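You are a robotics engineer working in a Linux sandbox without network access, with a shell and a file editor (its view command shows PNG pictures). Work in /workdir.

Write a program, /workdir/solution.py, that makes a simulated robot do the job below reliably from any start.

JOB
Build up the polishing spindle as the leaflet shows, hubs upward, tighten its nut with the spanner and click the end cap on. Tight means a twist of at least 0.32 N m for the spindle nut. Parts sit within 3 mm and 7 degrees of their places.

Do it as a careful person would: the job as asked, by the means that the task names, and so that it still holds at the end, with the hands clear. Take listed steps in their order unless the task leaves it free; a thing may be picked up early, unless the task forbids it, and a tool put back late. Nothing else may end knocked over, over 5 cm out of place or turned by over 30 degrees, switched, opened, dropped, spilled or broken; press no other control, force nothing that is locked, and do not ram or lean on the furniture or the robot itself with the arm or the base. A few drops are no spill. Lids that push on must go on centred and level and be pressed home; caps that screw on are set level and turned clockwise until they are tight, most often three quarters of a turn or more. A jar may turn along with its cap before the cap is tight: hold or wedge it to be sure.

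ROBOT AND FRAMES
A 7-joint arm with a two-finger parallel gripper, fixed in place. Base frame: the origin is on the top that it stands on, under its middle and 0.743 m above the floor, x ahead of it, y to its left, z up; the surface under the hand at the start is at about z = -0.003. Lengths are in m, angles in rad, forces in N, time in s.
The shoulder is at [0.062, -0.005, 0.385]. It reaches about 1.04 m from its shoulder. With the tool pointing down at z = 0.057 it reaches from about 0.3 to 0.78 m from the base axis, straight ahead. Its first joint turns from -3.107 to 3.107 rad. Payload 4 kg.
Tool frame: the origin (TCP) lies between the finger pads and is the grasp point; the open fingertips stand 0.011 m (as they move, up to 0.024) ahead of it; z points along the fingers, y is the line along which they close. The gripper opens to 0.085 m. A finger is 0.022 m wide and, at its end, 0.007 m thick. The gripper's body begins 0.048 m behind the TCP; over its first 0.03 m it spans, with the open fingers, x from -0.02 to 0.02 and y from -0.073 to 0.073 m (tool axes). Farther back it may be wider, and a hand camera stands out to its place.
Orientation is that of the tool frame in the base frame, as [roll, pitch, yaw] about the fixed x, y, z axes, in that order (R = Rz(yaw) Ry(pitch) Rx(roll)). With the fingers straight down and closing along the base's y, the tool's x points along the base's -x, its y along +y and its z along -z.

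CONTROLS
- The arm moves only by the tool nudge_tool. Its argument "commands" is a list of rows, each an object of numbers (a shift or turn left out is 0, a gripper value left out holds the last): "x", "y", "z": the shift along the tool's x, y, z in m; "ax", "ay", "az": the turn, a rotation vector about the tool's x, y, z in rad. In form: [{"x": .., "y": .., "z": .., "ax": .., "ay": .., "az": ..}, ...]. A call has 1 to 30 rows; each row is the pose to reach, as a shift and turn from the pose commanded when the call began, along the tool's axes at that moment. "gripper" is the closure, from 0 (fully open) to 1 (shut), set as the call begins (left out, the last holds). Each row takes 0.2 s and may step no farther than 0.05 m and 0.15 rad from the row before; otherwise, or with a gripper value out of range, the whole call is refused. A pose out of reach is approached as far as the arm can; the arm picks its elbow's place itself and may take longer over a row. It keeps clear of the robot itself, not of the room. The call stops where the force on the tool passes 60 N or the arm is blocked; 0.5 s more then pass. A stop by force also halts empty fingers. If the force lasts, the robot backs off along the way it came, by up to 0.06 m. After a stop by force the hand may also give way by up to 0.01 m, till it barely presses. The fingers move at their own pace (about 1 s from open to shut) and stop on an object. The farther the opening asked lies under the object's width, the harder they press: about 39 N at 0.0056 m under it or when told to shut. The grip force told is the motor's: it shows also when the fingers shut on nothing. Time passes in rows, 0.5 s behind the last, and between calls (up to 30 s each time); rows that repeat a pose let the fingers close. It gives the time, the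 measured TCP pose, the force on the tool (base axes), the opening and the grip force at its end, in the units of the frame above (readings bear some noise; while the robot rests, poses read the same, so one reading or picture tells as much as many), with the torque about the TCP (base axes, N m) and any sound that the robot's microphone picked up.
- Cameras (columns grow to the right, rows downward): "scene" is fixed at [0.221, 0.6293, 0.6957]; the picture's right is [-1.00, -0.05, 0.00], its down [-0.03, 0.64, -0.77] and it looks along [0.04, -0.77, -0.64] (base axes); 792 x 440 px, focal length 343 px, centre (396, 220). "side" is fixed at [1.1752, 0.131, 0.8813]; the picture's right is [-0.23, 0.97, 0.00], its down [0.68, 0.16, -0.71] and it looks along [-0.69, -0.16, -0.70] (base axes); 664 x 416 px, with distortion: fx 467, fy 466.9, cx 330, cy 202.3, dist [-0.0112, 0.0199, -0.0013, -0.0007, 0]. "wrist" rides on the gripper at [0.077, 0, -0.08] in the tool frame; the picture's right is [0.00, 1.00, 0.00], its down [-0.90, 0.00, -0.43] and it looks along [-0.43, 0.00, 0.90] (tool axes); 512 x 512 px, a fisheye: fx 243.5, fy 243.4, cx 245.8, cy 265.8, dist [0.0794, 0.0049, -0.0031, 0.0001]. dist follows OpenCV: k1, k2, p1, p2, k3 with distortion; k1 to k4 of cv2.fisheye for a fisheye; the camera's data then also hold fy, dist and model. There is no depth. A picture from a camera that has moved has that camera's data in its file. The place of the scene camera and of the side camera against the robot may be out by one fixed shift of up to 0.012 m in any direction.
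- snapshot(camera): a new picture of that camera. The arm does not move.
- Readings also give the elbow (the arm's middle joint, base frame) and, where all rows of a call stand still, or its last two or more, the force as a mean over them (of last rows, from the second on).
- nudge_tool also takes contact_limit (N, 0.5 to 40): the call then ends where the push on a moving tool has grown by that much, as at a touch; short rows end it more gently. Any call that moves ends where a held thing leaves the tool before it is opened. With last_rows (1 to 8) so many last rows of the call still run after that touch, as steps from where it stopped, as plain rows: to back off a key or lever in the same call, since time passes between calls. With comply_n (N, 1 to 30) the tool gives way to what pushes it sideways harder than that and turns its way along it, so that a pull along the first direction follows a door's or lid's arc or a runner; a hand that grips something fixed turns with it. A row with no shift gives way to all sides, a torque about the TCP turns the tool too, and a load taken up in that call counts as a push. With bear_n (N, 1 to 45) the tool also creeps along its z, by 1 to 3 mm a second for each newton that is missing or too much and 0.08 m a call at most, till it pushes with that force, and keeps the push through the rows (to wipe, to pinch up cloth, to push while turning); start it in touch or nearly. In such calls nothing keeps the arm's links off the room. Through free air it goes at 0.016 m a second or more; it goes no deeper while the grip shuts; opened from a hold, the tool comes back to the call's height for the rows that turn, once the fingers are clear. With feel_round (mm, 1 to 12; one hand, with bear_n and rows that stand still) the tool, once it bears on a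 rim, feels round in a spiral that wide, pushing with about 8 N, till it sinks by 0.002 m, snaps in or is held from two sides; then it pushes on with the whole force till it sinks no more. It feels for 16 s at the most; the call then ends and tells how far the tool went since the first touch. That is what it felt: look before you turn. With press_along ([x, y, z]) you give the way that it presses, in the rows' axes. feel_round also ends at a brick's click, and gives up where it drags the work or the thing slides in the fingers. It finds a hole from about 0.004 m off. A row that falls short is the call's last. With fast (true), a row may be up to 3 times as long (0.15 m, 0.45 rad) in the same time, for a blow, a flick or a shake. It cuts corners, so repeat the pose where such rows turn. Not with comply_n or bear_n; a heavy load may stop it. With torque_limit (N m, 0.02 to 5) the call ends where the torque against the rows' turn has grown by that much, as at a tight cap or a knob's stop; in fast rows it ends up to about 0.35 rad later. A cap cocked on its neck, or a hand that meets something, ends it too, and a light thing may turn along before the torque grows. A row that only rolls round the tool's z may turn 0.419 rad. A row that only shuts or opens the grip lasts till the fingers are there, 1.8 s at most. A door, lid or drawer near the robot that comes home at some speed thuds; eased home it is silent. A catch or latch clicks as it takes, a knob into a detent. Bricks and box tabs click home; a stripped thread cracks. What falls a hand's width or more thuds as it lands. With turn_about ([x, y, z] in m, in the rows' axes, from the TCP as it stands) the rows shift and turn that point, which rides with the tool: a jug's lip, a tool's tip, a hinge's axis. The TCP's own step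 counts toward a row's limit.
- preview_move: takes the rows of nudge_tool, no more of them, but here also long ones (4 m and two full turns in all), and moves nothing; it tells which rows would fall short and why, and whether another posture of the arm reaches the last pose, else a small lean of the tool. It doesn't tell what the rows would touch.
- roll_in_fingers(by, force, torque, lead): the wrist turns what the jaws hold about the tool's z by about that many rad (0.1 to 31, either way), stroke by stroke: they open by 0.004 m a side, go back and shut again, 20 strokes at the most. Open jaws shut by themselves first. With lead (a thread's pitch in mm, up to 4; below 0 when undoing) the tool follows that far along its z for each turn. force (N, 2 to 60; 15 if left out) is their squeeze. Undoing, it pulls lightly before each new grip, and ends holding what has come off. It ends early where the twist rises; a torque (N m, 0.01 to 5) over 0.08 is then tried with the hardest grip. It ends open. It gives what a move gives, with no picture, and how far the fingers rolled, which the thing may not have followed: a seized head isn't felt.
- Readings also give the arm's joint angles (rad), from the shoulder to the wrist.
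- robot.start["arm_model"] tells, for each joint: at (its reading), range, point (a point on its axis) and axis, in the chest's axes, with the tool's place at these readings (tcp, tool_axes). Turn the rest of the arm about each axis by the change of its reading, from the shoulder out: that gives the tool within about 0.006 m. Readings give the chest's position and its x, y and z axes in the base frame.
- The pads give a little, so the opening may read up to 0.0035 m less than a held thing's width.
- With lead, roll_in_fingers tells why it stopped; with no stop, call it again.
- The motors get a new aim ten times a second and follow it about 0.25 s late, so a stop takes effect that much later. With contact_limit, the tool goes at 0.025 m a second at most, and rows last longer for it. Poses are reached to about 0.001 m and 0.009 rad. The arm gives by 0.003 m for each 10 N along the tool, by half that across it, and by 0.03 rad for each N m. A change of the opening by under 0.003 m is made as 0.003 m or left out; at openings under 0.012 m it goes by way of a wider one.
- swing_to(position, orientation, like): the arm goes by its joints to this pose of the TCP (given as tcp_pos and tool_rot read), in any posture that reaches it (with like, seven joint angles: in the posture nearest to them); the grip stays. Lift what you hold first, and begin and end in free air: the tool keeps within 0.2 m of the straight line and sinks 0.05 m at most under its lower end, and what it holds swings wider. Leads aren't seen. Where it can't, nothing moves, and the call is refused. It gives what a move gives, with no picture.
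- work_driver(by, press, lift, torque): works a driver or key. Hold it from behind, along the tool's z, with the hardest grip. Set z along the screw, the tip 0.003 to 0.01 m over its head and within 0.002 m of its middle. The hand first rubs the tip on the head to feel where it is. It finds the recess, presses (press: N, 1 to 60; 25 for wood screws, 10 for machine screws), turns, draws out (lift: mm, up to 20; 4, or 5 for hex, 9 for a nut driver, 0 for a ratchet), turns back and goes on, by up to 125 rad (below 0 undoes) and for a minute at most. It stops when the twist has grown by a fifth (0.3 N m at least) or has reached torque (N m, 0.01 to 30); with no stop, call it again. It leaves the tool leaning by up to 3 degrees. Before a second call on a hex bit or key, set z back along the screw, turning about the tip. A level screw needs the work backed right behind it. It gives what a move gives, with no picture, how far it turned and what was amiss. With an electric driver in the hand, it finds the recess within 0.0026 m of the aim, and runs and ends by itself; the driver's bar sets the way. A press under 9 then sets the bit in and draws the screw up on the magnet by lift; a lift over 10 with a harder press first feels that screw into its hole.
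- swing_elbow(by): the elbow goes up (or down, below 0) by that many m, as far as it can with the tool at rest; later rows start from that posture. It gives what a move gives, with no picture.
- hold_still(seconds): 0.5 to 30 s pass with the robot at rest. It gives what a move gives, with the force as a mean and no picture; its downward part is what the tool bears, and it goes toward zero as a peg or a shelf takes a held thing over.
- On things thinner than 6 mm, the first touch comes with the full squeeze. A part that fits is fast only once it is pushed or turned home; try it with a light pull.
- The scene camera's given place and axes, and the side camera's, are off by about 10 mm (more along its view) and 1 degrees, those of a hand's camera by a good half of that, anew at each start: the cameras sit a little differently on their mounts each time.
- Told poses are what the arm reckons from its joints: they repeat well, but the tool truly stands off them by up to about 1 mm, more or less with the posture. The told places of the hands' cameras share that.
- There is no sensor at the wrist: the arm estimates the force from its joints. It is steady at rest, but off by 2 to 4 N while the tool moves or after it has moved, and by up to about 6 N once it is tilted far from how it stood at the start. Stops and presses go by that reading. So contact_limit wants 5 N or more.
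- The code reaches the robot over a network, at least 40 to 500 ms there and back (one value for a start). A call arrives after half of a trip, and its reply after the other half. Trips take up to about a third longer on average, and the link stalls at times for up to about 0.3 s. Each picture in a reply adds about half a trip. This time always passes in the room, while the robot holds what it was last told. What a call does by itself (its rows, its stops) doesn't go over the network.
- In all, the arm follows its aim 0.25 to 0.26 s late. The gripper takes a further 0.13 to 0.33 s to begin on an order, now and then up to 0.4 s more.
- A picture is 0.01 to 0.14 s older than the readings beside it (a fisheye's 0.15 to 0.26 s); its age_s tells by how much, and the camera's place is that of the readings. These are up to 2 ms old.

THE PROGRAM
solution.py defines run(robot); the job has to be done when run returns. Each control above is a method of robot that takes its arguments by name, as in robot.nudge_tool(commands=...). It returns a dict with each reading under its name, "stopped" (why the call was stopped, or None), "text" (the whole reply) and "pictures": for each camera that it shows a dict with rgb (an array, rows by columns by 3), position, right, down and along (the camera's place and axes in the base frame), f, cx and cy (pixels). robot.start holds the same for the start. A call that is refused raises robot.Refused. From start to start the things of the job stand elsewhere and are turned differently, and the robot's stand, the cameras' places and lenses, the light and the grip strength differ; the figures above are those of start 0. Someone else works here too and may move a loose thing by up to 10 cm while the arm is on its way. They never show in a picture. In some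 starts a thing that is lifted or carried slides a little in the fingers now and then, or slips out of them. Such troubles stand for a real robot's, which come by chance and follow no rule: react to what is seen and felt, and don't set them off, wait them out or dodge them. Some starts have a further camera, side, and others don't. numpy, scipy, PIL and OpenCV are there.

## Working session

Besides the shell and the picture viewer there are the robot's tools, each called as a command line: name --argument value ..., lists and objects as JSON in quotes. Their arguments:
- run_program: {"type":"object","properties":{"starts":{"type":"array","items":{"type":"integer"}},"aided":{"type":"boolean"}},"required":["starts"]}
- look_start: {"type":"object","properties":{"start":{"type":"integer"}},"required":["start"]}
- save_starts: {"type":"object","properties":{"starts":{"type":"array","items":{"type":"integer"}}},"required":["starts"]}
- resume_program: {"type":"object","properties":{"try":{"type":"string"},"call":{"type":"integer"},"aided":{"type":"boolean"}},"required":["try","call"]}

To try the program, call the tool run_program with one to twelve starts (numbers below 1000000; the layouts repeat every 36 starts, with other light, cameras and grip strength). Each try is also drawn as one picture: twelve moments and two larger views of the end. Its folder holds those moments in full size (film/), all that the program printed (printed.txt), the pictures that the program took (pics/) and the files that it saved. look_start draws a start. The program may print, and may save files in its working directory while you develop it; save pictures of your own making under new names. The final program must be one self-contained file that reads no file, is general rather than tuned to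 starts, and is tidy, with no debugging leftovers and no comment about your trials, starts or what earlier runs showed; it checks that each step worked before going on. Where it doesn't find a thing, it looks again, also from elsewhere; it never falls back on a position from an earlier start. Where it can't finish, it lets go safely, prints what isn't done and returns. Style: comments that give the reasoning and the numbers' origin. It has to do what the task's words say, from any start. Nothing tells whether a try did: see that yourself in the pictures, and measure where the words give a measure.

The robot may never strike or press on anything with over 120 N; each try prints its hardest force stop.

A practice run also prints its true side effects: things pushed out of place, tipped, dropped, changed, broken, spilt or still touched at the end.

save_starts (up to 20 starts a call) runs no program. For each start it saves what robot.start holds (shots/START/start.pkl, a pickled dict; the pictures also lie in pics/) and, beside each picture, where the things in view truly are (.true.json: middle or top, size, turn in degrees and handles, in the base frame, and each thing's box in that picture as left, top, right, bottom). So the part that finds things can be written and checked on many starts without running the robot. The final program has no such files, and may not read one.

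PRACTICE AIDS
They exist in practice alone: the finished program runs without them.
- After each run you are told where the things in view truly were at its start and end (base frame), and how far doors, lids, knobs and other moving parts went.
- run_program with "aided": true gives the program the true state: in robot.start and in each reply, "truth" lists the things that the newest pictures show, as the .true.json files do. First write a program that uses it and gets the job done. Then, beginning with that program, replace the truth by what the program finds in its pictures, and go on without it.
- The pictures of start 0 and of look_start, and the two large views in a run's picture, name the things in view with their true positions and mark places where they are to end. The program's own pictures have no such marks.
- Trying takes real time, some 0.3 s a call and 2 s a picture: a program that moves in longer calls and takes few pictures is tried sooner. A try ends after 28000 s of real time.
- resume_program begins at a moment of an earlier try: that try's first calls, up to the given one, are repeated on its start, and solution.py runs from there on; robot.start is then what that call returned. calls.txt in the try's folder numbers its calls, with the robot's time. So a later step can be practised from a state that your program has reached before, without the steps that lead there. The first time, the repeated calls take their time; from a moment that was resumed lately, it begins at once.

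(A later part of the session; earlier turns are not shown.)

```bash
cd /workdir; cat src/25* src/40*
```

```text
# ---------------------------------------------------------------- finding things in pictures

def outline_of(kind, angle, toward):
    """A part's edges about the middle of its top, for a camera that lies in direction toward."""
    if kind is NUT:
        return joined(hexagon(kind.radius, angle), circle(0.006, 18))
    if kind is CAP:
        # Its dome has no edge: what shows is the near half of its foot and the far shoulder.
        points, tangents = circle(0.0107)
        return points - np.outer(np.where(points @ toward > 0, kind.height, 0.0045), UP), tangents
    return joined(circle(kind.radius), circle(BORE, 24))


def match_part(view, kind, top, reach):
    """The best match of a part whose top is expected at top, and the part's angle."""
    def attempt(angle):
        return view.match(top, outline_of(kind, angle, view.place - top), reach), angle

    if kind is not NUT:
        return attempt(0.0)
    return max(map(attempt, np.radians(np.arange(0, 60, 10))), key=lambda found: found[0].share)


def quality(match):
    """Near 1 for an outline that is there at the right size."""
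    return match.share * np.exp(-0.5 * ((match.size - 1) / 0.12) ** 2)


def nut_angle(view, top):
    """Bearing of a flat of the nut whose top is at top."""
    angles = np.radians(np.arange(60))
    votes = [view.votes(top, hexagon(NUT.radius, angle)) for angle in angles]
    return np.angle(np.sum((votes - np.min(votes)) ** 2 * np.exp(6j * angles))) / 6


def peaks(score, least, spacing, most):
    """Rows and columns of the highest local maxima."""
    top = (score >= cv2.dilate(score, np.ones((spacing | 1, spacing | 1)))) & (score > least)
    return np.argwhere(top)[np.argsort(-score[top])[:most]]


def find_parts(view, z):
    """Loose parts on a bench at height z: the right colour, wood round it, the right outline."""
    height = view.place[2] - z
    step = max(height / 200, 0.001)
    uv = view.project(grid(view.place, 1.2 * height + 0.04, step, z + 0.014))
    wood, clear = pixels(view.wood, uv), pixels(view.clear, uv)
    found = []
    for kind in KINDS:
        like = pixels(view.likeness(kind.tint), uv)
        score = (ring_mean(like, -step if kind is CAP else BORE + 0.0005, kind.radius, step)
                 - ring_mean(like, kind.radius + 0.005, kind.radius + 0.010, step))
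        if kind is NUT:
            score -= 0.4 * ring_mean(like, -step, 0.003, step)
        score *= np.minimum(ring_mean(wood, kind.rim + 0.005, kind.rim + 0.012, step) / 0.5, 1) * (clear > 0.5)
        for row, column in peaks(score, 0.25, int(2 * kind.rim / step), 8):
            top = view.on_level(uv[row, column], z + kind.height)
            match, angle = match_part(view, kind, top, 0.008)
            fit = quality(match)
            if fit > 0.36:
                place = at_height(view.on_level(match.pixel, top[2]), z)
                found.append(Part(kind, place, angle, fit * score[row, column] ** 0.5, view.pixel_size(top)))
    return best_of_each_place(found)


def best_of_each_place(parts):
    kept = []
    for part in sorted(parts, key=lambda part: -part.score):
        if all(apart(part.place, other.place) > max(part.kind.rim, other.kind.rim) for other in kept):
            kept.append(part)
    return kept


def plan_view(views, image_of, cells):
    """What the views show at the cells, the sharper ones counting for more; 0 where none sees."""
    total, weights = 0, 0.012 ** -2
    for view in views:
        uv = view.project(cells)
        weight = pixels(view.clear, uv) / view.pixel_size(cells) ** 2
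        total, weights = total + weight * pixels(image_of(view), uv), weights + weight
    return np.float32(total / weights)


def box_mean(image, along, across, angle, step):
    """Mean of a top view over a turned rectangle, given by its spans, about each point."""
    cells = grid((0, 0), np.hypot(np.abs(along).max(), np.abs(across).max()) + step, step, 0) @ about(2, angle)
    kernel = 1.0
    for axis, (low, high) in enumerate((along, across)):
        kernel = kernel * np.clip(np.minimum(cells[..., axis] - low, high - cells[..., axis]) / step + 0.5, 0, 1)
    return cv2.filter2D(image, -1, kernel / kernel.sum())


def find_bench(views, z):
    """The four sides (outward normal, offset) of the rectangle round the wood and the stand."""
    cells = grid((0.3, 0), 1.3, 0.01, z)
    labels, count = ndimage.label(ndimage.binary_opening(plan_view(views, lambda v: v.wood, cells) > 0.45, iterations=2))
    if not count:
        return []
    wood = cells[labels == np.bincount(labels.ravel())[1:].argmax() + 1]
    # Turned the right way, the rectangle has the most wood close along its sides.
    out = wood @ level(np.radians(np.arange(360))).T
    angle = np.radians(((out > out.max(0) - 0.025).sum(0) ** 2).reshape(4, 90).sum(0).argmax())
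    points = np.vstack([wood, circle(0.1)[0] + [0.04, 0, 0]])
    return [(normal, (points @ normal).max()) for normal in level(angle + np.arange(4) * np.pi / 2)]


def find_board(views, spots):
    """The leaflet: white all over, with no white round it. spots are places for its lower edge."""
    def on_board(across, up):
        return np.column_stack([up * BOARD_TOP * BOARD_LEAN, across * BOARD_HALF, up * BOARD_TOP])

    ticks = np.linspace(-0.92, 0.92, 5)
    inside = on_board(np.tile(ticks, 3), np.repeat([0.06, 0.5, 0.94], 5))
    outside = np.vstack([on_board(np.repeat([-1.1, 1.1], 3), np.tile([0.1, 0.5, 0.9], 2)),
                         on_board(ticks, np.full(5, 1.08)), on_board(ticks, np.zeros(5)) - [0.02, 0, 0]])
    points, signs = np.vstack([inside, outside]), np.repeat([1.0, -0.7], [len(inside), len(outside)])
    # Closing wipes the print out. Paper is about 2.5 times as bright as the wood.
    papers = [(np.clip(cv2.morphologyEx(view.tint[..., 0], cv2.MORPH_CLOSE, np.ones((7, 7))) * 3 - 1.1, 0, 1) - 0.3)
              * view.clear for view in views]

    def best(edges, backs):
        scores = [sum(pixels(paper, view.project(edges[:, None] + points @ about(2, back).T)) @ signs
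                      for view, paper in zip(views, papers)) for back in backs]
        row, column = np.unravel_index(np.argmax(scores), (len(backs), len(edges)))
        return edges[column], backs[row], np.max(scores)

    edge, back, score = best(spots, np.radians(np.arange(0, 360, 12)))
    for step in (0.012, 0.004):
        edge, back, score = best(grid(edge, 4.1 * step, step, edge[2]).reshape(-1, 3), back + 4 * step * np.arange(-4, 5))
    return (edge, back) if score > 7 else None


def find_plate(views, cells, step):
    """Middle and angle of the spindle's green plate."""
    green = plan_view(views, lambda v: v.likeness(PLATE_TINT, (0.3, 0.06, 0.08)), cells + PLATE_TOP * UP)
    wood = plan_view(views, lambda v: v.wood, cells)
    score = ring_mean(green, 0.03, 0.052, step) * ring_mean(wood, 0.08, 0.1, step)
    if score.max() < 0.15:
        return None
    middle = cells[np.unravel_index(score.argmax(), score.shape)]
    offsets = cells - middle
    corners = green * (np.abs(length(offsets) - 0.066) < 0.01)
    return middle, np.angle(-np.sum(corners * np.exp(4j * bearing(offsets)))) / 4


def find_spanner(view, z):
    """The spanner in a picture, or None. Its steel mirrors any colour, so this goes by edges:
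    a ring from which two long edges run off, with wood on both sides."""
    height = view.place[2] - z
    step = max(height / 250, 0.001)
    uv = view.project(grid(view.place, 1.3 * height + 0.04, step, z + SPANNER_HEIGHT))
    slope = np.hypot(length(view.slope_u), length(view.slope_v))
    edges = pixels(slope / (slope + 0.12), uv)
    rings = ((ring_mean(edges, 0.009, 0.015, step) - ring_mean(edges, 0.02, 0.027, step))
             * np.minimum(ring_mean(pixels(view.wood, uv), 0.02, 0.03, step) / 0.5, 1) * pixels(view.clear, uv))
    found = [spanner_at(view, view.on_level(uv[row, column], z + SPANNER_HEIGHT + RING_TOP))
             for row, column in peaks(rings, 0.05, int(0.03 / step), 15)]
    return max((spanner for spanner in found if spanner.score > 0.24), key=lambda spanner: spanner.score, default=None)


def spanner_at(view, top):
    """The spanner that fits best with the top of its ring near a point."""
    wall = max(RING_WALL, 2.8 * length(top - view.place) / view.focal[0])     # blur makes it 2.8 pixels at least
    match = view.match(top, joined(circle(RING_RADIUS + wall / 2), circle(RING_RADIUS - wall / 2)), 0.005)
    ring = view.on_level(match.pixel, top[2]) - RING_TOP * UP

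    ways, x = np.radians(np.arange(0, 360, 0.25)), np.linspace(-0.04, 0.075, 20)
    along, across = level(ways)[:, None], level(ways + np.pi / 2)[:, None]
    spine, sides = ring + (x - RING)[:, None] * along, []
    for out in (across, -across):
        points = spine + np.interp(x, *HANDLE)[:, None] * out
        uv = view.project(points)
        tangent = view.project(points + 1e-4 * along) - uv
        edge = view.edge(uv, tangent[..., ::-1] * [1, -1] / length(tangent)[..., None])
        wood = pixels(view.wood, view.project(points + 0.012 * out))
        sides.append((edge / (edge + 0.12)).mean(1) * np.minimum(wood.mean(1) / 0.6, 1))
    handle = ndimage.gaussian_filter1d(np.sqrt(sides[0] * sides[1]), 1.5, mode="wrap")
    way = ways[handle.argmax()]
    return Spanner(ring - RING * level(way), way, quality(match) * (handle.max() - np.median(handle)))


def handle_outline(way):
    """The edges of the middle of the spanner's handle."""
    points = [(x, side * np.interp(x, *HANDLE), 0) for x in np.linspace(-0.035, 0.035, 16) for side in (1, -1)]
    return points @ about(2, way).T, np.tile(level(way), (len(points), 1))


def head_outline():
    """The upper edges of the spanner's open end, about the nut's place, with x out of the slot."""
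    corners = [[-0.0035, 0, 0] + 0.02 * level(np.radians(np.linspace(40, 130, 15))),
               np.linspace([-0.005, SLOT_HALF, 0], [0.011, SLOT_HALF, 0], 9),
               np.linspace([-0.011, 0.002, 0], [-0.0075, 0.008, 0], 5)]
    points = np.vstack([(line[1:] + line[:-1]) / 2 for line in corners]) + JAW_HALF * UP
    tangents = np.vstack([np.diff(line, axis=0) for line in corners])
    return joined((points, tangents), (points * [1, -1, 1], tangents * [1, -1, 1]))


# ---------------------------------------------------------------- room to move

def solid(centre, half, top, angle=0.0, rounding=0.0, bottom=-1.0):
    """An upright box, or with half = (0, 0) and a rounding, a cylinder."""
    return (centre[0], centre[1], half[0], half[1], angle, rounding, bottom, top)


# The robot's own stand: plate, pedestal, pole and the column up to the shoulder.
STAND = [solid((0.02, 0.038), (0.107, 0.175), 0.113, bottom=0.07),
         solid((0.04, 0), (0, 0), 0.08, rounding=0.1),
         solid((-0.05, 0.17), (0, 0), 2.0, rounding=0.04)]
COLUMN = solid((0.06, 0), (0, 0), 0.44, rounding=0.06)


def gaps(balls, solids):
    """Least distance between each set of balls (sets, balls, 4) and the solids."""
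    least = np.full(len(balls), 1.0)
    x, y, z, radius = np.float32(balls).transpose(2, 0, 1)
    for cx, cy, half_x, half_y, angle, rounding, bottom, top in np.float32(solids):
        c, s = np.cos(angle), np.sin(angle)
        u = np.abs((x - cx) * c + (y - cy) * s) - half_x
        v = np.abs((y - cy) * c - (x - cx) * s) - half_y
        beside = np.hypot(np.maximum(u, 0), np.maximum(v, 0)) - rounding
        over = np.maximum(z - top, bottom - z)
        least = np.minimum(least, (np.hypot(np.maximum(beside, 0), np.maximum(over, 0)) - radius).min(1))
    return least


def placed(balls, p, R):
    """Balls given in tool axes, at each of the tool's poses."""
    centres = p[:, None] + balls[:, :3] @ R.transpose(0, 2, 1)
    return np.dstack([centres, np.broadcast_to(balls[:, 3], centres.shape[:2])])


class Room:
    """What stands where, and ways for the arm between these things."""

    def __init__(self, kin):
        self.kin = kin
        self.z = -0.005            # the bench lies within a centimetre under the base's origin
        self.parts = []
        self.spindle = None        # foot of its axis
        self.plate_angle = 0.0
        self.stack = []            # kinds that are on it
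        self.spanner = None
        self.board = None          # middle of the leaflet's lower edge and bearing of its back
        self.walls = []            # (outward normal, offset)
        self.edges = []            # the same for the bench's four sides
        self.random = np.random.default_rng(0)

    @property
    def stack_top(self):
        return self.spindle[2] + SEAT + sum(kind.height for kind in self.stack)

    def solids(self, but=None, shaft=True, parts=True):
        def disc(place, radius, top):
            return solid(place, (0, 0), top, rounding=radius)

        found = list(STAND)
        if self.spindle is None or self.board is None:       # the tall things may be anywhere
            found.append(solid((0, 0), (2, 2), self.z + BOARD_TOP))
        for part in self.parts:
            if parts and part is not but:
                found.append(disc(part.place, part.kind.rim, part.place[2] + part.kind.rim_height))
                if part.kind in WHEELS:
                    found.append(disc(part.place, part.kind.radius, part.place[2] + part.kind.height))
        if self.spindle is not None:
            found.append(solid(self.spindle, (PLATE_HALF - 0.008,) * 2, self.z + BOLT_TOP, self.plate_angle, 0.008))
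            if shaft:
                found.append(disc(self.spindle, 0.03, self.z + SEAT))
                found.append(disc(self.spindle, 0.006, self.z + TIP))
                tops = self.z + SEAT + np.cumsum([kind.height for kind in self.stack])
                found += [disc(self.spindle, rim, top) for rim, top in
                          {kind.rim: top for kind, top in zip(self.stack, tops)}.items()]
        if self.spanner is not None and self.spanner is not but:
            found.append(solid(self.spanner.middle, (0.11, 0.005), self.z + 0.02, self.spanner.way, 0.016))
            found.append(solid(self.spanner.middle, (0.051, 0.03), self.z + 0.012, self.spanner.way))
        if self.board is not None:
            edge, back = self.board
            for top in np.linspace(0.045, BOARD_TOP, 6):     # steps that cover the slope
                front = (top - 0.045) * BOARD_LEAN - 0.01
                found.append(solid(edge + level(back) * (front + 0.2) / 2,
                                   ((0.2 - front) / 2, BOARD_HALF + 0.015), self.z + top + 0.005, back))
        return found

    def hand_gap(self, p, R, balls, solids):
        return gaps(placed(balls, p, R), solids + [COLUMN])

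    def arm_gap(self, q, solids):
        """Room round the links from the elbow to the wrist; the joints are the thick places."""
        points = self.kin.forward(q)[2]
        shares = np.linspace(0, 1, 9)
        centres = points[:, 3, None] + shares[:, None] * (points[:, 5] - points[:, 3])[:, None]
        radii = np.interp(shares, [0, 0.25, 0.5, 0.7, 1], [0.072, 0.065, 0.048, 0.045, 0.058])
        least = gaps(np.dstack([centres, np.broadcast_to(radii, centres.shape[:2])]), solids + [COLUMN])
        for normal, offset in self.walls + [(-UP, -self.z)]:
            least = np.minimum(least, (offset - centres @ normal - radii).min(1))
        return least

    def gap(self, q, balls, solids):
        """Room round the whole arm, with balls for the hand and what it holds."""
        p, R, _, _ = self.kin.forward(q)
        hand = placed(balls, p, R)
        least = np.minimum(self.arm_gap(q, solids), gaps(hand, solids + [COLUMN]))
        for normal, offset in self.walls + [(-UP, -self.z)]:
            least = np.minimum(least, (offset - hand[..., :3] @ normal - hand[..., 3]).min(1))
        return least

    def inside_bench(self, points):
        """How far points lie inside the bench's outline."""
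        return np.min([offset - points @ normal for normal, offset in self.edges] or
                      [np.ones(points.shape[:-1])], 0)

    def bench_cells(self, step):
        """A grid over the bench."""
        corners = np.array([normal * offset + self.edges[n - 1][0] * self.edges[n - 1][1]
                            for n, (normal, offset) in enumerate(self.edges)])
        x, y = np.meshgrid(*(np.arange(low, high, step) for low, high in zip(corners.min(0)[:2], corners.max(0))))
        return np.dstack([x, y, np.full_like(x, self.z)])

    @property
    def bench_middle(self):
        return at_height(sum(normal * offset for normal, offset in self.edges) / 2, self.z)

    def route(self, start, goal, balls, loaded=False):
        """Postures that lead from start to goal with room to spare, by up to two on the way."""
        kin, solids = self.kin, self.solids()
        ends = np.array([start, goal])
        end_places, end_gaps = kin.forward(ends)[0], self.gap(ends, balls, solids)

        def free(a, b, over_bench):
            rough = kin.forward(np.linspace(a, b, 8))[0]
            count = int(max(length(np.diff(rough, axis=0)).sum() / 0.015, np.abs(a - b).max() / 0.1)) + 3
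            q = np.linspace(a, b, count)
            places = kin.forward(q)[0]
            if over_bench and self.inside_bench(places).min() < min(0.03, *self.inside_bench(end_places)) - 0.01:
                return False
            # 25 mm all round, except near an end that has less itself.
            wanted = np.minimum(0.025, (end_gaps - 0.004 - 0.15 * np.abs(end_gaps)
                                        + 0.08 * length(places[:, None] - end_places)).min(1))
            return all((self.gap(q[part], balls, solids) > wanted[part]).all()
                       for part in (slice(2, None, 4), slice(None)))

        shares, heights = np.meshgrid([0, 0.3, 0.7, 1], [0.16, 0.31, 0.38, 0.48])
        seeds = start + shares.reshape(-1, 1) * (goal - start)
        p, R, _, _ = kin.forward(seeds)
        p[:, 2] = heights.ravel()
        wrist = p - kin.hand * R[:, :, 2] - kin.shoulder
        spare = np.sqrt(np.maximum((0.98 * (kin.upper + kin.fore)) ** 2 - wrist[:, 2] ** 2, 0.01))
        p -= level(bearing(wrist)) * np.maximum(length(wrist[:, :2]) - spare, 0)[:, None]
        raised = kin.follow(seeds, p, R)[0]
        for attempt, scatter in enumerate((0, 0.15, 0.3, 0, 0.2, 0.4, 0.6)):
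            stops = np.clip(raised + self.random.normal(0, 1, raised.shape) * scatter,
                            kin.range[:, 0] + 0.1, kin.range[:, 1] - 0.1)
            nodes = np.vstack([ends, stops[self.gap(stops, balls, solids) > 0.025]])
            places = kin.forward(nodes)[0]
            cost = np.abs(nodes[:, None] - nodes).max(2) + 3 * length(places[:, None] - places) + 0.5
            middle = range(2, len(nodes))
            ways = [(0, 1)] + [(0, a, 1) for a in middle] + [(0, a, b, 1) for a in middle for b in middle if a != b]
            known = {}
            for legs in sorted((list(zip(way, way[1:])) for way in ways), key=lambda legs: sum(cost[l] for l in legs)):
                if not all(known.get(leg, True) for leg in legs):
                    continue
                for a, b in legs:
                    if (a, b) not in known:
                        # What is carried stays over the bench where that can be done.
                        known[a, b] = free(nodes[a], nodes[b], loaded and attempt < 3)
                    if not known[a, b]:
                        break
                else:
                    return [nodes[b] for _, b in legs]
        return None

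    def plans(self, joints, poses, balls, solids, cost=0.0):
        """Ways to go straight through a series of poses, the best first.

        poses is a list of (places, axes), each a stack with one entry for every choice."""
        index = np.tile(np.arange(len(poses[0][0])), 2)
        q, good = map(np.concatenate, zip(*(self.kin.postures(*poses[0], wrist) for wrist in (1, -1))))
        index, chain = index[good], q[good][:, None]
        for p, R in poses[1:]:
            if len(index):
                q, good = self.kin.follow(chain[:, -1], p[index], R[index])
                good &= np.abs(q - chain[:, -1]).max(1) < 1.0
                index, chain = index[good], np.concatenate([chain, q[:, None]], 1)[good]
        if not len(index):
            return []
        hand = np.min([self.hand_gap(p[index], R[index], balls, solids) for p, R in poses], 0)
        arm = np.min([self.arm_gap(q, solids) for q in chain.transpose(1, 0, 2)], 0)
        margin = np.minimum(chain - self.kin.range[:, 0], self.kin.range[:, 1] - chain)
        # Room counts most, then joints away from their ends and from a stretched arm or wrist.
        total = (300 * np.maximum(0.012 - hand, 0) + 100 * np.maximum(0.03 - arm, 0)
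                 + 4 * np.maximum(0.4 - margin, 0).sum(2).max(1)
                 + 3 * np.maximum(0.4 - np.abs(chain[..., [3, 5]]), 0).sum(2).max(1)
                 + 0.3 * np.abs(chain[:, 0] - joints).max(1) + (cost + np.zeros(len(poses[0][0])))[index])
        gap = np.minimum(hand, arm - 0.008)
        return [Plan(index[n], chain[n, 0], gap[n], total[n]) for n in np.argsort(total) if gap[n] > 0.001]

    def in_the_open(self, view, part):
        """Whether a part can lie at this place and be seen there, with nothing tall before it."""
        top = part.place + part.kind.height * UP
        sight = np.column_stack([np.linspace(top, view.place, 60), np.zeros(60)])
        return self.inside_bench(top) > -0.02 and gaps(sight[None], self.solids(parts=False))[0] > 0

    def free_spots(self, near, but=None):
        """Bare places within easy reach; the roomy ones near a point come first."""
        cells = self.bench_cells(0.025).reshape(-1, 3)
        cells = cells[(np.abs(apart(cells, self.kin.shoulder) - 0.48) < 0.17) & (self.inside_bench(cells) > 0.08)]
        room = gaps(np.column_stack([cells, np.zeros(len(cells))])[:, None], self.solids(but))
        return cells[np.argsort(apart(cells, near) - 8 * np.minimum(room, 0.1))]


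# index tells which of the choices it is, posture is where it begins, gap the least room on it.
Plan = namedtuple("Plan", "index posture gap cost")


def travel(arm, room, plans, load=None):
    """Go to the beginning of the first plan that can be got to; load is what the hand holds."""
    balls = hand_balls(arm.opening) if load is None else np.vstack([hand_balls(arm.opening), load])
    for plan in plans[:5]:
        way = room.route(arm.joints, plan.posture, balls, load is not None)
        if way:
            for q in way:
                arm.swing(q)
            return plan
    raise Trouble("there is no clear way for the arm")
```

```bash
cd /workdir; cat src/50* src/80*; cat dev/hook.py dev/res.py dev/_res.py
```

```text
# ---------------------------------------------------------------- looking round

class Eyes:
    """Looks with the wrist camera and keeps the room's picture of things up to date."""

    def __init__(self, arm, room):
        self.arm, self.room = arm, room
        self.mount = np.zeros(6)
        self.views = [View(arm.robot.start["pictures"]["wrist"], self.mount)]     # of the survey
        self.camera = (self.views[0].told_place - arm.place) @ arm.axes

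    def picture(self):
        self.arm.rest()     # a picture is up to 0.26 s old
        return View(self.arm.robot.snapshot(camera="wrist")["pictures"]["wrist"], self.mount)

    def look(self, spot, distance, heading, lean=0.2):
        """A picture of a spot, from as near to this distance, heading and lean as there is room for."""
        arm, room = self.arm, self.room
        if arm.opening < 0.08:
            arm.jaws(OPEN)
        turns, leans, scales = (a.ravel() for a in np.meshgrid(
            np.radians(np.arange(-180, 180, 20)), [0.2, 0.45, 0.7, 0.9], [0.8, 1, 1.3, 1.7]))
        R = hand_axes(heading + turns, leans)
        # The spot shows between the picture's middle and its upper rim, clear of the fingers.
        sight = about(1, -0.2) @ UP
        p = spot - R @ self.camera - (distance * scales)[:, None] * (R @ sight)
        cost = np.abs(turns) + 2 * np.abs(leans - lean) + 3 * np.abs(scales - 1)
        plans = room.plans(arm.joints, [(p, R)], hand_balls(OPEN) + [0, 0, 0, 0.02], room.solids(), cost)
        travel(arm, room, [plan for plan in plans if p[plan.index, 2] > room.z + 0.05])
        return self.picture()

    # -------- the survey at the beginning

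    def survey(self):
        """Look the bench over from high up, then the spindle's plate from close by."""
        arm, room = self.arm, self.room

        def add(*wish):
            try:
                self.views.append(self.look(*wish))
            except Trouble as trouble:
                print(f"One view is left out: {trouble}.")

        heading = bearing(arm.axes[:, 0])
        room.edges = find_bench(self.views, room.z)
        for change in (0, -np.sign(arm.joints[6]) * np.pi / 2):
            add(room.bench_middle if room.edges else np.array([0.45, 0, room.z]), 0.55, heading + change)
            room.edges = find_bench(self.views, room.z)
        for change in (0, 1.5, 3.0):
            self.find_furniture()
            along, offset = max(room.edges, key=lambda edge: edge[1] - edge[0] @ room.bench_middle)
            half = along * (offset - along @ room.bench_middle)
            for share in (-0.6, -0.2, 0.2, 0.6):
                add(room.bench_middle + share * half, 0.42, bearing(share * half) + change)
            if self.find_furniture():
                break
        else:
            raise Trouble("the spindle or the leaflet is not to be seen")
        self.calibrate()
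        room.spanner = max(filter(None, (find_spanner(view, room.z) for view in self.views)),
                           key=lambda spanner: spanner.score, default=None)
        heading = bearing(arm.axes[:, 0])
        for n in range(4):
            add(room.spindle, 0.24, heading + n * np.pi / 2, 0.8)
        self.calibrate()

    def find_furniture(self):
        room = self.room
        room.edges = find_bench(self.views, room.z)
        if not room.edges:
            raise Trouble("the bench is not to be seen")
        spots = room.bench_cells(0.03)
        room.board = find_board(self.views, spots[room.inside_bench(spots) > 0.05])
        room.spindle, room.plate_angle = find_plate(self.views, room.bench_cells(0.003), 0.003) or (None, 0.0)
        if room.board is not None:
            # The wall is behind the long side on which the leaflet stands, and the bench has an
            # upstand there. Beyond its ends there may be a pillar.
            halves = [offset - normal @ room.bench_middle for normal, offset in room.edges]
            back = int(halves[1] < halves[0])
            if (room.board[0] + 0.1 * level(room.board[1]) - room.bench_middle) @ room.edges[back][0] < 0:
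                back += 2
            room.walls = [(room.edges[side % 4][0], room.edges[side % 4][1] + beyond)
                          for side, beyond in ((back, -0.04), (back + 1, 0.08), (back + 3, 0.08))]
        return room.board is not None and room.spindle is not None

    def calibrate(self, z_doubt=0.01):
        """Find the camera's mount and the bench's height for which all views put each round part
        at one place. Then take stock of everything anew."""
        room, views = self.room, self.views
        seen = [(n, KINDS.index(part.kind), view.project(part.place + part.kind.height * UP), part.kind.height, part.grain)
                for n, view in enumerate(views) for part in find_parts(view, room.z)
                if part.kind not in (NUT, CAP) and part.score > SURE and part.grain < 0.004]
        if len(seen) < 12:
            raise Trouble("too few parts are to be seen")
        numbers, kinds, uv, heights, grains = map(np.array, zip(*seen))

        def places(x):
            self.mount[:] = x[:6]
            return np.vstack([view.on_level(uv[numbers == n], x[6] + heights[numbers == n, None])[:, :2]
                              for n, view in enumerate(views)])

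        def misfit(x, i, j):
            at = places(x)
            doubt = np.hypot(0.001, 0.3 * np.hypot(grains[i], grains[j]))     # the arm's and the pixels'
            return np.r_[((at[i] - at[j]) / doubt[:, None]).ravel(), x[:6] / 0.01, (x[6] - room.z) / z_doubt]

        x = np.r_[self.mount, room.z]
        for gate in (0.045, 0.015, 0.006):      # like parts lie over 0.05 m apart
            at = places(x)
            pairs = np.nonzero((numbers[:, None] < numbers) & (kinds[:, None] == kinds) & (length(at[:, None] - at) < gate))
            x = least_squares(misfit, x, args=pairs, x_scale=0.001, loss="soft_l1").x
        self.mount[:], room.z = x[:6], x[6]

        self.find_furniture()
        self.find_axis()
        room.parts = []
        for view in views:
            self.note(view)

    def find_axis(self):
        """The spindle stands in the middle of its plate's four bolts."""
        room = self.room
        if room.spindle is None:
            raise Trouble("the spindle is not to be seen")
        for reach in (0.009, 0.004):
            offsets = BOLT_CIRCLE * level(room.plate_angle + np.pi / 4 + np.arange(4) * np.pi / 2)
            seen = []
            for view in self.views:
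                for offset in offsets:
                    bolt = room.spindle + offset + BOLT_TOP * UP
                    if view.sees(bolt)[0] and view.pixel_size(bolt) < 0.002:
                        match = view.match(bolt, circle(BOLT_RADIUS, 24), reach)
                        if quality(match) > 0.55:
                            seen.append((offset, view.on_level(match.pixel, bolt[2]) - bolt, view.pixel_size(bolt)))
            if len(seen) >= 4:
                offset, error, grain = map(np.array, zip(*seen))
                x = least_squares(lambda x: ((error - x[2] * np.cross(UP, offset))[:, :2] - x[:2]).ravel()
                                  / np.repeat(0.7 * grain, 2), np.zeros(3), loss="soft_l1").x
                room.spindle, room.plate_angle = room.spindle + at_height(x, 0), room.plate_angle + x[2]

    # -------- keeping up with what moves

    def note(self, view):
        """Enter the parts that a picture shows, and strike those where it shows bare wood."""
        room = self.room

        def gone(part):
            points = part.place + circle(0.75 * part.kind.rim, 12, part.kind.rim_height)[0]
            return (view.pixel_size(part.place) < 0.25 * part.kind.radius and view.sees(points).all()
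                    and pixels(view.wood, view.project(points)).mean() > 0.8)

        room.parts = [part for part in room.parts if not gone(part)]
        for new in find_parts(view, room.z):
            olds = [old for old in room.parts if apart(old.place, new.place) < max(old.kind.rim, new.kind.rim)]
            # The newer sighting counts unless it is clearly the poorer.
            if (new.score > 0.3 and all(new.score / new.grain > 0.8 * old.score / old.grain for old in olds)
                    and room.in_the_open(view, new)):
                room.parts = [part for part in room.parts if part not in olds] + [new]

    def sweep(self, first_spots):
        """Pictures of these spots, and then of the whole bench, twice over."""
        room = self.room
        cells = room.bench_cells(0.2).reshape(-1, 3)
        spots = list(first_spots)
        for shift in (0.0, 0.1):
            moved = cells + [shift, shift, 0]
            spots += sorted(moved[room.inside_bench(moved) > 0.02], key=lambda cell: apart(cell, self.arm.place))
        for spot in spots:
            try:
                view = self.look(at_height(spot, room.z), 0.3, bearing(spot) + room.random.uniform(-1.5, 1.5))
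            except Trouble:
                continue
            self.note(view)
            yield view

    def find_spanner(self):
        """Look closely where the spanner is thought to be, and then everywhere."""
        room = self.room
        for view in self.sweep([] if room.spanner is None else [room.spanner.middle] * 2):
            spanner = find_spanner(view, room.z)
            if spanner and room.inside_bench(spanner.middle) > 0:
                room.spanner = spanner
                return
        raise Trouble("the spanner is not to be seen")

    def top_of_stack(self, view, kind):
        """How far above its seat a part of this kind is on the spindle; None if it isn't."""
        seat = at_height(self.room.spindle, self.room.stack_top + kind.height)
        # Light differs with the height, so only the hue is held to closely.
        like = view.likeness(kind.tint, np.r_[0.8, 0.1 + 0.3 * np.abs(kind.tint[1:])])
        best = (0.3, None)
        for z in np.arange(seat[2], self.room.z + TIP + kind.height, 0.006):
            top = at_height(seat, z)
            if view.sees(top)[0]:
                match, _ = match_part(view, kind, top, 0.003)
                face = view.project(top + circle((kind.radius + BORE) / 2)[0])
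                score = quality(match) * np.median(pixels(like, face)) ** 0.5
                if score > best[0]:
                    ray = view.ray(match.pixel)
                    best = (score, view.place[2] + ray[2] * apart(view.place, seat) / length(ray[:2]) - seat[2])
        return best[1]


# ---------------------------------------------------------------- the job

class Job:
    def __init__(self, robot):
        self.arm = Arm(robot)
        self.room = Room(self.arm.kin)
        self.eyes = Eyes(self.arm, self.room)
        self.fitter = Fitter(self.arm, self.room, self.eyes)
        self.tightener = Tightener(self.arm, self.room, self.eyes)

    def steps(self):
        """What is to be done, how, and how many tries it gets."""
        fitter = self.fitter
        return [("look the bench over", self.eyes.survey, 2),
                ("measure the bench", self.measure, 4),
                *((f"put on the {kind.name} (step {n})", lambda kind=kind: fitter.stack(kind), 8)
                  for n, kind in enumerate(STACK, 2)),
                ("run the nut down", fitter.run_nut_down, 6),
                ("tighten the nut and put the spanner back", self.tightener.tighten, 6),
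                ("set the cap on the tip", fitter.set_cap, 6),
                ("click the cap home", fitter.press_cap, 2)]

    def measure(self):
        self.fitter.feel_bench()
        self.eyes.calibrate(z_doubt=1e-5)
        self.eyes.find_spanner()

    def recover(self, trouble):
        """Empty the hand; if something fell, see where it went."""
        if isinstance(trouble, Slipped):
            self.fitter.held, self.tightener.held = None, False
            next(self.eyes.sweep([self.arm.place]), None)
        elif self.fitter.held:
            self.fitter.set_down()
        elif self.tightener.held:
            self.tightener.put_back()

    def persist(self, name, step, tries):
        """Tells whether the step worked in the end."""
        trouble = None
        for left in range(tries, -1, -1):
            try:
                if trouble:
                    self.recover(trouble)
                if left:
                    step()
                    return True
            except (Trouble, self.arm.robot.Refused) as error:
                print(f"Trying to {name}: {error}.")
                trouble = error
        return False

    def stand_clear(self):
        try:
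            self.eyes.look(self.room.bench_middle, 0.55, bearing(self.arm.axes[:, 0]))
        except Trouble as trouble:
            print(f"The hand stays where it is: {trouble}.")


def run(robot):
    job = Job(robot)
    steps = job.steps()
    while steps and job.persist(*steps[0]):
        steps.pop(0)
    job.stand_clear()
    print("Not done: " + "; ".join(name for name, _, _ in steps) + "." if steps else "The spindle is built up.")


# ======== development hook
import pickle,sys,time,traceback
np.set_printoptions(suppress=True,precision=4,linewidth=250)
_T=[]; _L=[]; _J=[]
def _f(x,n=1,k=1): return '['+' '.join('%.*f'%(n,v*k) for v in np.ravel(x))+']'
class Proxy:
    def __init__(s,r): s.r=r; s.start=r.start; s.Refused=r.Refused; s.n=0; s.truth=None
    def __getattr__(s,name):
        def f(**k):
            st=[fr.name for fr in traceback.extract_stack()[:-1] if fr.name not in('w','call','through','line','<lambda>','persist','run','_run','<module>','main','_run_code','_run_module_as_main')][-4:]
            r=getattr(s.r,name)(**k); s.n+=1; s.truth=r.get('truth') if name=='snapshot' else s.truth
            _L.append((s.n,name,st,{a:b for a,b in r.items() if a!='pictures'},k))
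            if name=='swing_to' and not r['stopped'] and np.abs(np.array(k['like'])-r['joint angles']).max()>.15: _T.append(f"# OTHER POSTURE {_f(k['like'],2)} {r['joint angles']}")
            if name=='snapshot': _T.append(f"{s.n} PIC {'/'.join(st)}")
            elif name!='hold_still':
                ex=[l[:90] for l in r['text'].split('\n') if l.startswith('heard') or 'out of reach' in l or l.startswith('fingers rolled')]
                _T.append(f"{s.n} {r['t']:.0f} {'/'.join(st)} {_f(r['tcp_pos'],1,1e3)} F{_f(r['wrist_force'],0)} o{r['opening']*1e3:.1f} {(r['stopped'] or '')[:45]} {' '.join(ex)}")
            return r
        return f
def _wrap(cls,name,show):
    g=getattr(cls,name)
    def w(self,*a,**k):
        t=time.time(); r=g(self,*a,**k)
        try: _T.append(f'# {name} '+str(show(self,r,*a)))
        except Exception as e: _T.append(f'# {name} ?? {e!r}')
        return r
    setattr(cls,name,w)
def _tr(o,name,near):
    T=[t for t in (o.arm.robot.truth or []) if t['name']==name]
    return min(T,key=lambda t:length(np.array(t['centre'])-near)) if T else None
def _carry(f,r,*a):
    t=_tr(f,f.held.kind.name,f.underside)
    return f"{f.held.kind.name} off{_f(f.held.offset,1,1e3)}"+(f" err{_f(f.underside-at_height(t['centre'],t['foot_top_z'][0]),1,1e3)} tilt {t['tilt']}" if t else '')
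def _sp(s,r,*a):
    t=_tr(s,'spanner',s.arm.place); m=s.arm.place+s.arm.axes@s.middle; ax=s.arm.axes@s.axes
    return f"slot{_f((s.slot-s.pivot)@s.axes,1,1e3)} side {s.side} pitch {np.degrees(np.arcsin(ax[2,0])):.1f} yaw {np.degrees(bearing(-ax[:,0])):.1f} "+(f"true yaw {t['yaw']} tilt {t['tilt']} dc{_f((t['centre']-m)@ax,1,1e3)} ft{_f(t['foot_top_z']-m[2],1,1e3)}" if t else '')
def _cal(e,r,*a):
    pickle.dump((e.mount,e.room),open('room.pkl','wb')) if 0 else pickle.dump(_state(),open('room.pkl','wb'))
    return f"{_f(e.mount,1,1e3)} sp{_f(e.room.spindle,1,1e3)} parts {len(e.room.parts)} {e.room.spanner}"
def _state():
    j=_J[0]; r=j.room
    return dict(n=j.arm.robot.n,mount=j.eyes.mount.copy(),joints=j.arm.joints,parts=[(p.kind.name,p.place,p.angle,p.score,p.grain) for p in r.parts],stack=[k.name for k in r.stack],spanner=r.spanner and tuple(r.spanner),**{k:getattr(r,k) for k in('z','spindle','plate_angle','board','walls','edges')})
_S=[]
_wrap(Eyes,'calibrate',_cal)
_wrap(Eyes,'top_of_stack',lambda e,r,v,k:(k.name,r))
_wrap(Eyes,'find_spanner',lambda e,r:e.room.spanner)
_wrap(Fitter,'carry',_carry)
_wrap(Fitter,'pick',lambda f,r,p,l:f"{p.kind.name} at{_f(p.place,0,1e3)} off{_f(f.held.offset,1,1e3)} lean {f.held.lean}")
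_wrap(Fitter,'lower_onto_spindle',lambda f,r,seat:f"{f.held.kind.name} {_f(f.underside-at_height(f.room.spindle,seat),1,1e3)} sp{_f(f.room.spindle,1,1e3)}")
_wrap(Tightener,'face_nut',lambda s,r:f"{(np.degrees(r)+30)%60:.1f} {(_tr(s,'spindle nut',s.nut_top) or {}).get('yaw',0)%60} {_f((s.nut_top-s.room.spindle)@about(2,r),1,1e3)}")
_wrap(Tightener,'follow_slot',_sp)
_wrap(Tightener,'twist',lambda s,r:(round(r,2),s.arm.reply['ft_torque'][2]))
_wrap(Job,'persist',lambda j,r,name,*a:(_S.append(_state()),name,r,j.arm.robot.n)[1:])
_wrap(Job,'__init__',lambda j,r,*a:_J.append(j))
_print=print
def print(*a): _T.append('## '+' '.join(map(str,a))); _print(_J[0].arm.robot.n,*a)
_run=run
def run(robot):
    try: _run(Proxy(robot))
    finally:
        open('trace.txt','w').write('\n'.join(_T)+'\n'); pickle.dump(dict(log=_L,states=_S,start={k:v for k,v in robot.start.items() if k!='pictures'}),open('log.pkl','wb'))
# usage: res.py run_start stepname  -> writes dev/_res.py, prints call number
import sys,pickle,glob,base64
run,s=sys.argv[1].split('_'); d=f'/workdir/runs/{int(run):03d}_start{s}'; D=pickle.load(open(d+'/log.pkl','rb')); k=int(sys.argv[2]); st=D['states'][k]
print(d,'call',st['n'],st['stack'][-1:])
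blob=base64.b64encode(pickle.dumps((st,D['start']))).decode()
open('/workdir/dev/_res.py','w').write(f'''
import base64
_st,_start=pickle.loads(base64.b64decode("{blob}"))
def _job(robot):
    s=dict(_start); s.update({{k:v for k,v in robot.hold_still(seconds=.5).items() if 'chest' not in k}}); s['pictures']=robot.snapshot(camera='wrist')['pictures']; robot.start=s
    job=Job(robot); r=job.room; KN={{k.name:k for k in KINDS}}; job.eyes.mount[:]=_st['mount']
    for k in ('z','spindle','plate_angle','board','walls','edges'): setattr(r,k,_st[k])
    r.parts=[Part(KN[p[0]],*p[1:]) for p in _st['parts']]; r.stack=[KN[k] for k in _st['stack']]; r.spanner=_st['spanner'] and Spanner(*_st['spanner'][:2],.5)
    return job
def _run(robot):
    job=_job(robot); steps=job.steps()[{k+1}:{sys.argv[3] if len(sys.argv)>3 else ''}]
    while steps and job.persist(*steps[0]): steps.pop(0)
    job.stand_clear(); print('left',len(steps))
''')

import base64
_st,_start=pickle.loads(base64.b64decode("gASVWRMAAAAAAAB9lCiMAW6UTY0BjAVtb3VudJSMFm51bXB5Ll9jb3JlLm11bHRpYXJyYXmUjAxfcmVjb25zdHJ1Y3SUk5SMBW51bXB5lIwHbmRhcnJheZSTlEsAhZRDAWKUh5RSlChLAUsGhZRoBowFZHR5cGWUk5SMAmY4lImIh5RSlChLA4wBPJROTk5K/////0r/////SwB0lGKJQzBE0Rkmmm1cv47Cf3GwynS/0ZCapte0Zj8rAUNCuNtsv37OuaL844A/7qRoJGJBRb+UdJRijAZqb2ludHOUaAVoCEsAhZRoCoeUUpQoSwFLB4WUaBKJQzjjpZvEILDqP42XbhKDwOI/LbKd76fG0z/TTWIQWDn2P/YoXI/C9ci/oBov3SQG8z9MN4lBYOX6v5R0lGKMBXBhcnRzlF2UKIwHZW5kIGNhcJRoBWgISwCFlGgKh5RSlChLAUsDhZRoEolDGC1V1FbdAtc/xd4M2f+53T9pJqsm0fJvv5R0lGJHAAAAAAAAAABoA4wGc2NhbGFylJOUaA+MAmY4lImIh5RSlChLA2gTTk5OSv////9K/////0sAdJRiQwgjW2ZPeXXkP5SGlFKUaChoK0MIvWSEAoLeST+UhpRSlHSUYYwFc3RhY2uUXZQojAxzaGFmdCBjb2xsYXKUjAZmbGFuZ2WUjApmZWx0IHdoZWVslGg3jAZzcGFjZXKUaDeMC2JydXNoIHdoZWVslGg3aDloN4wJbW9wIHdoZWVslGg3jA10aHJ1c3Qgd2FzaGVylIwLc3BpbmRsZSBudXSUZYwHc3Bhbm5lcpQoaAVoCEsAhZRoCoeUUpQoSwFLA4WUaBKJQxhBxjzNxjKyP2y90NaOys0/gzqrxHi1hT+UdJRiaChoK0MIv4COKORd+z+UhpRSlEsBaChoK0MIsEQs83cA0j+UhpRSlHSUjAF6lGgoaCtDCGkmqybR8m+/lIaUUpSMB3NwaW5kbGWUaAVoCEsAhZRoCoeUUpQoSwFLA4WUaBKJQxgkxRCjlk3ePwGnPdrip9Q/aSarJtHyb7+UdJRijAtwbGF0ZV9hbmdsZZRoKGgrQwgrSzmSNqC5P5SGlFKUjAVib2FyZJRoBWgISwCFlGgKh5RSlChLAUsDhZRoEolDGNeBNgU76eY/qmZt0HlquT9pJqsm0fJvv5R0lGJoKGgrQwjbdTwGCNISQJSGlFKUhpSMBXdhbGxzlF2UKGgFaAhLAIWUaAqHlFKUKEsBSwOFlGgSiUMYSVc8m2DCuj/HZ/iUH9PvvwAAAAAAAAAAlHSUYmgoaCtDCM0JmVHqf9I/lIaUUpSGlGgFaAhLAIWUaAqHlFKUKEsBSwOFlGgSiUMYxmf4lB/T7z9sVzybYMK6PwAAAAAAAAAAlHSU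YmgoaCtDCAqn+WnUtfQ/lIaUUpSGlGgFaAhLAIWUaAqHlFKUKEsBSwOFlGgSiUMYxmf4lB/T779uVzybYMK6vwAAAAAAAAAAlHSUYmgoaCtDCNJjElNLuso/lIaUUpSGlGWMBWVkZ2VzlF2UKGh0aChoK0MIwsV+VSZu8z+UhpRSlIaUaAVoCEsAhZRoCoeUUpQoSwFLA4WUaBKJQxhiVzybYMK6v8dn+JQf0+8/AAAAAAAAAACUdJRiaChoK0MIwJU6cM7K3z+UhpRSlIaUaH5oKGgrQwiVWTuv2nzAP5SGlFKUhpRoamgoaCtDCFzMjnpGD9U/lIaUUpSGlGV1fZQojAdzdG9wcGVklE6MBHRleHSUWGwBAAB0OiAwLjAKdGNwX3BvczogWzAuNDU1MywgMC4wNTkzLCAwLjQ2NF0KdG9vbF9yb3Q6IFstMy4xNDEsIC0wLjAwMywgMy4xNF0Kd3Jpc3RfZm9yY2U6IFswLjAsIDAuMCwgMC4wXQpmdF90b3JxdWU6IFswLjAsIDAuMCwgMC4wXQpvcGVuaW5nOiAwLjA4NTMKZ3JpcF9mb3JjZTogMC4yCmpvaW50IGFuZ2xlczogWy0wLjYwNywgMC4zOTQsIC0xLjEzMywgMS40MSwgMC4zNTQsIDEuNTYsIDIuNjQyXQplbGJvdzogWzAuMTgzLCAtMC4wOTcsIDAuNzc2XQpjaGVzdCBwb3NpdGlvbjogWzAuMDAwMiwgLTAuMCwgMC4zODQ3XQpjaGVzdCBheGVzOiBbWzEuMCwgLTAuMDAwMiwgMC4wXSwgWzAuMDAwMiwgMS4wLCAwLjBdLCBbMC4wLCAwLjAsIDEuMF1dlIwBdJRHAAAAAAAAAACMB3RjcF9wb3OUXZQoRz/dI6Kcd5prRz+uXJHRTjvNRz/dsi0OVgQZZYwIdG9vbF9yb3SUXZQoR8AJIMSbpeNUR79ok3S8an76R0AJHrhR64UfZYwLd3Jpc3RfZm9yY2WUXZQoRwAAAAAAAAAARwAAAAAAAAAARwAAAAAAAAAAZYwJZnRfdG9ycXVllF2UKEcAAAAAAAAAAEcAAAAAAAAAAEcAAAAAAAAAAGWMB29wZW5pbmeURz+11jiGWUr1jApncmlwX2ZvcmNllEc/yZmZmZmZmowMam9pbnQgYW5nbGVzlF2UKEe/42yLQ5WBBkc/2TdLxqfvnke/8iDEm6XjVEc/9o9cKPXCj0c/1qfvnbItDkc/+PXCj1wo9kdABSLQ5WBBiWWMBWVsYm93lF2UKEc/x2yLQ5WBBke/uNT987ZFokc/6NT987ZFomWMDmNoZXN0IHBvc2l0aW9ulF2UKEc/Kjbi6xxDLUeAAAAAAAAAAEc/2J7sv7FbV2WMCmNoZXN0IGF4ZXOUXZQoXZQoRz/wAAAAAAAAR78qNuLrHEMtRwAAAAAAAAAAZV2UKEc/Kjbi6xxDLUc/8AAAAAAAAEcAAAAAAAAAAGVdlChHAAAAAAAAAABHAAAAAAAAAABHP/AAAAAAAABlZYwFdHJ1dGiUXZQofZQojARuYW1llIwMc2hhZnQgY29sbGFylIwGY2VudHJllF2UKEc/48an752yLUc/3rhR64UeuEc/YGJN0vGp/GWMBHNpemWUXZQoRz+jdLxqfvnbRz+ibpeNT987Rz+Ik3S8an76ZYwDeWF3lEdARgAAAAAAAIwEdGlsdJRLAIwKZm9vdF90b3BfepRdlChHv3BiTdLxqfxHP4BiTdLxqfxldX2UKGi7jAZmbGFuZ2WUaL1dlChHP+NcKPXCj1xHP9YEGJN0vGpHP1BiTdLxqfxlaL9dlChHP6qfvnbItDlHP6kWhysCDEpHP4Jul41P3ztlaMFHQDIAAAAAAABowksAaMNdlChHv3BiTdLxqfxHP3R64UeuFHtldX2UKGi7jApmZWx0IHdoZWVslGi9XZQoRz/pHrhR64UfRz/YtDlYEGJORz+EeuFHrhR7ZWi/XZQoRz+4k3S8an76Rz+4k3S8an76Rz+crAgxJul5ZWjBR0BSQAAAAAAAaMJLAGjDXZQoR79wYk3S8an8Rz+Yk3S8an76ZXV9lChou4wGZmxhbmdllGi9XZQoRz/VkWhysCDFRz/XjU/fO2RaRz9QYk3S8an8ZWi/XZQoRz+qn752yLQ5Rz+pFocrAgxKRz+CbpeNT987ZWjBR8BggAAAAAAAaMJLAGjDXZQoR79wYk3S8an8Rz90euFHrhR7ZXV9lChou4wGc3BhY2VylGi9XZQoRz/g5WBBiTdMRz/bxqfvnbItRz90euFHrhR7ZWi/XZQoRz+Yk3S8an76Rz+XjU/fO2RaRz+SbpeNT987ZWjBR0BbwAAAAAAAaMJLAGjDXZQoR79wYk3S8an8Rz+M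rAgxJul5ZXV9lChou4wGZmxhbmdllGi9XZQoRz/asCDEm6XjRz/Z++dsi0OWRz9QYk3S8an8ZWi/XZQoRz+qn752yLQ5Rz+pFocrAgxKRz+CbpeNT987ZWjBR0BcQAAAAAAAaMJLAGjDXZQoR79wYk3S8an8Rz90euFHrhR7ZXV9lChou4wLYnJ1c2ggd2hlZWyUaL1dlChHP+TlYEGJN0xHP8n752yLQ5ZHP4R64UeuFHtlaL9dlChHP7mZmZmZmZpHP7mZmZmZmZpHP5ysCDEm6XllaMFHQFWAAAAAAABowksAaMNdlChHv3BiTdLxqfxHP5iTdLxqfvpldX2UKGi7jAZmbGFuZ2WUaL1dlChHP9ij1wo9cKRHP8P3ztkWhytHP1BiTdLxqfxlaL9dlChHP6qfvnbItDlHP6kWhysCDEpHP4Jul41P3ztlaMFHwBAAAAAAAABowksAaMNdlChHv3BiTdLxqfxHP3R64UeuFHtldX2UKGi7jAZzcGFjZXKUaL1dlChHP8IMSbpeNT9HP8gQYk3S8apHP3R64UeuFHtlaL9dlChHP5iTdLxqfvpHP5eNT987ZFpHP5Jul41P3ztlaMFHwFhAAAAAAABowksAaMNdlChHv3BiTdLxqfxHP4ysCDEm6XlldX2UKGi7jAZmbGFuZ2WUaL1dlChHP+peNT987ZFHP86XjU/fO2RHP1BiTdLxqfxlaL9dlChHP6qfvnbItDlHP6kWhysCDEpHP4Jul41P3ztlaMFHwFzAAAAAAABowksAaMNdlChHv3BiTdLxqfxHP3R64UeuFHtldX2UKGi7jAltb3Agd2hlZWyUaL1dlChHP9D1wo9cKPZHP8p++dsi0OVHP4R64UeuFHtlaL9dlChHP7mZmZmZmZpHP7mZmZmZmZpHP5ysCDEm6XllaMFHwGWAAAAAAABowksAaMNdlChHv3BiTdLxqfxHP5iTdLxqfvpldX2UKGi7jAZmbGFuZ2WUaL1dlChHP9uVgQYk3S9HP9+dsi0OVgRHP1BiTdLxqfxlaL9dlChHP6qfvnbItDlHP6kWhysCDEpHP4Jul41P3ztlaMFHwGSAAAAAAABowksAaMNdlChHv3BiTdLxqfxHP3R64UeuFHtldX2UKGi7jA10aHJ1c3Qgd2FzaGVylGi9XZQoRz/eNT987ZFoRz/GJN0vGp++RwAAAAAAAAAAZWi/XZQoRz+euFHrhR64Rz+dsi0OVgQZRz+AYk3S8an8ZWjBR0BjIAAAAAAAaMJLAGjDXZQoR79wYk3S8an8Rz9wYk3S8an8ZXV9lChou4wLc3BpbmRsZSBudXSUaL1dlChHP8ztkWhysCFHP9d87ZFocrBHP1BiTdLxqfxlaL9dlChHP5N0vGp++dtHP5aHKwIMSbpHP4R64UeuFHtlaMFHQGVAAAAAAABowksAaMNdlChHv3BiTdLxqfxHP3iTdLxqfvpldX2UKGi7jAdlbmQgY2FwlGi9XZQoRz/W+dsi0OVgRz/d0vGp++dtRz94k3S8an76ZWi/XZQoRz+WhysCDEm6Rz+WhysCDEm6Rz+TdLxqfvnbZWjBR8A8AAAAAAAAaMJLAGjDXZQoR79wYk3S8an8Rz+OuFHrhR64ZXVljAlhcm1fbW9kZWyUfZQojAJhdJRdlChHv+NrULDye7NHP9k47zTWoWJHv/Idfb9If8xHP/aRvFWGRFJHP9akVN5+pfhHP/jzgdfb9IhHQAUiQ1aW5YpljAVyYW5nZZRdlChdlChHwAhvRJEpiJBHQAhvRJEpiJBlXZQoR8ABl8b70nPWR0ABl8b70nPWZV2UKEfACG9EkSmIkEdACG9EkSmIkGVdlChHP6HfuTibUgBHQAQ+717IDHRlXZQoR8AIb0SRKYiQR0AIb0SRKYiQZV2UKEfAAFYZEUj9oEdAAFYZEUj9oGVdlChHwAhvRJEpiJBHQAhvRJEpiJBlZYwFcG9pbnSUXZQoXZQoRz+uuFHrhR64RwAAAAAAAAAAR7/AbCJoCdSVZV2UKEc/rSH/Lkjop0e/cgW8AaNuL0cAAAAAAAAAAGVdlChHP76kqMFUyYZHv6yEtdzGPxRHP8je0ojOcDtlXZQoRz/Hcxj8UEgXR7+4uscQyylfRz/ZATqSowVTZV2UKEc/10HyEtdzGUc/gTQE6kqMFUc/2Pdl/YraumVdlChHP900BOpKjBVHP65ckdFOO81HP9jgdfb9If9lXZQoRz/dKjBVMmF8Rz+uaa1Cw8nvRz/MUEgW8AaOZWWMBGF4aXOUXZQoXZQoRwAAAAAAAAAARwAAAAAAAAAARz/wAAAAAAAAZV2UKEc/4j/lyR0U5Ec/6kjopx3mm0cAAAAAAAAAAGVdlChHv9QxJul41P5HP8wI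MSbpeNVHv+2LrHEMspZlXZQoR7/ccrAgxJumRz/qa1Cw8nuzRz/WQLeANG3GZV2UKEe/7BiTdLxqf0e/3p++dsi0OUc/jA6+36Q/5mVdlChHv96fvnbItDlHP+wZZSvTw2FHP1iTdLxqfvplXZQoRz9m8AaNuLrHR78aNuLrHEMtRz/wAAAAAAAAZWWMBnNsaWRlc5RdlCiJiYmJiYmJZYwDdGNwlF2UKEc/3SOinHeaa0c/rnbItDlYEEc/tEZzgdfb9WWMCXRvb2xfYXhlc5RdlChdlChHv/AAAAAAAABHP019v0h/y5JHP2bwBo24usdlXZQoRz9Nfb9If8uSRz/wAAAAAAAARz8aNuLrHEMtZV2UKEe/ZvAGjbi6x0c/Gjbi6xxDLUe/8AAAAAAAAGVldXWGlC4="))
def _job(robot):
    s=dict(_start); s.update({k:v for k,v in robot.hold_still(seconds=.5).items() if 'chest' not in k}); s['pictures']=robot.snapshot(camera='wrist')['pictures']; robot.start=s
    job=Job(robot); r=job.room; KN={k.name:k for k in KINDS}; job.eyes.mount[:]=_st['mount']
    for k in ('z','spindle','plate_angle','board','walls','edges'): setattr(r,k,_st[k])
    r.parts=[Part(KN[p[0]],*p[1:]) for p in _st['parts']]; r.stack=[KN[k] for k in _st['stack']]; r.spanner=_st['spanner'] and Spanner(*_st['spanner'][:2],.5)
    return job
def _run(robot):
    job=_job(robot); steps=job.steps()[16:17]
    while steps and job.persist(*steps[0]): steps.pop(0)
    job.stand_clear(); print('left',len(steps))
```

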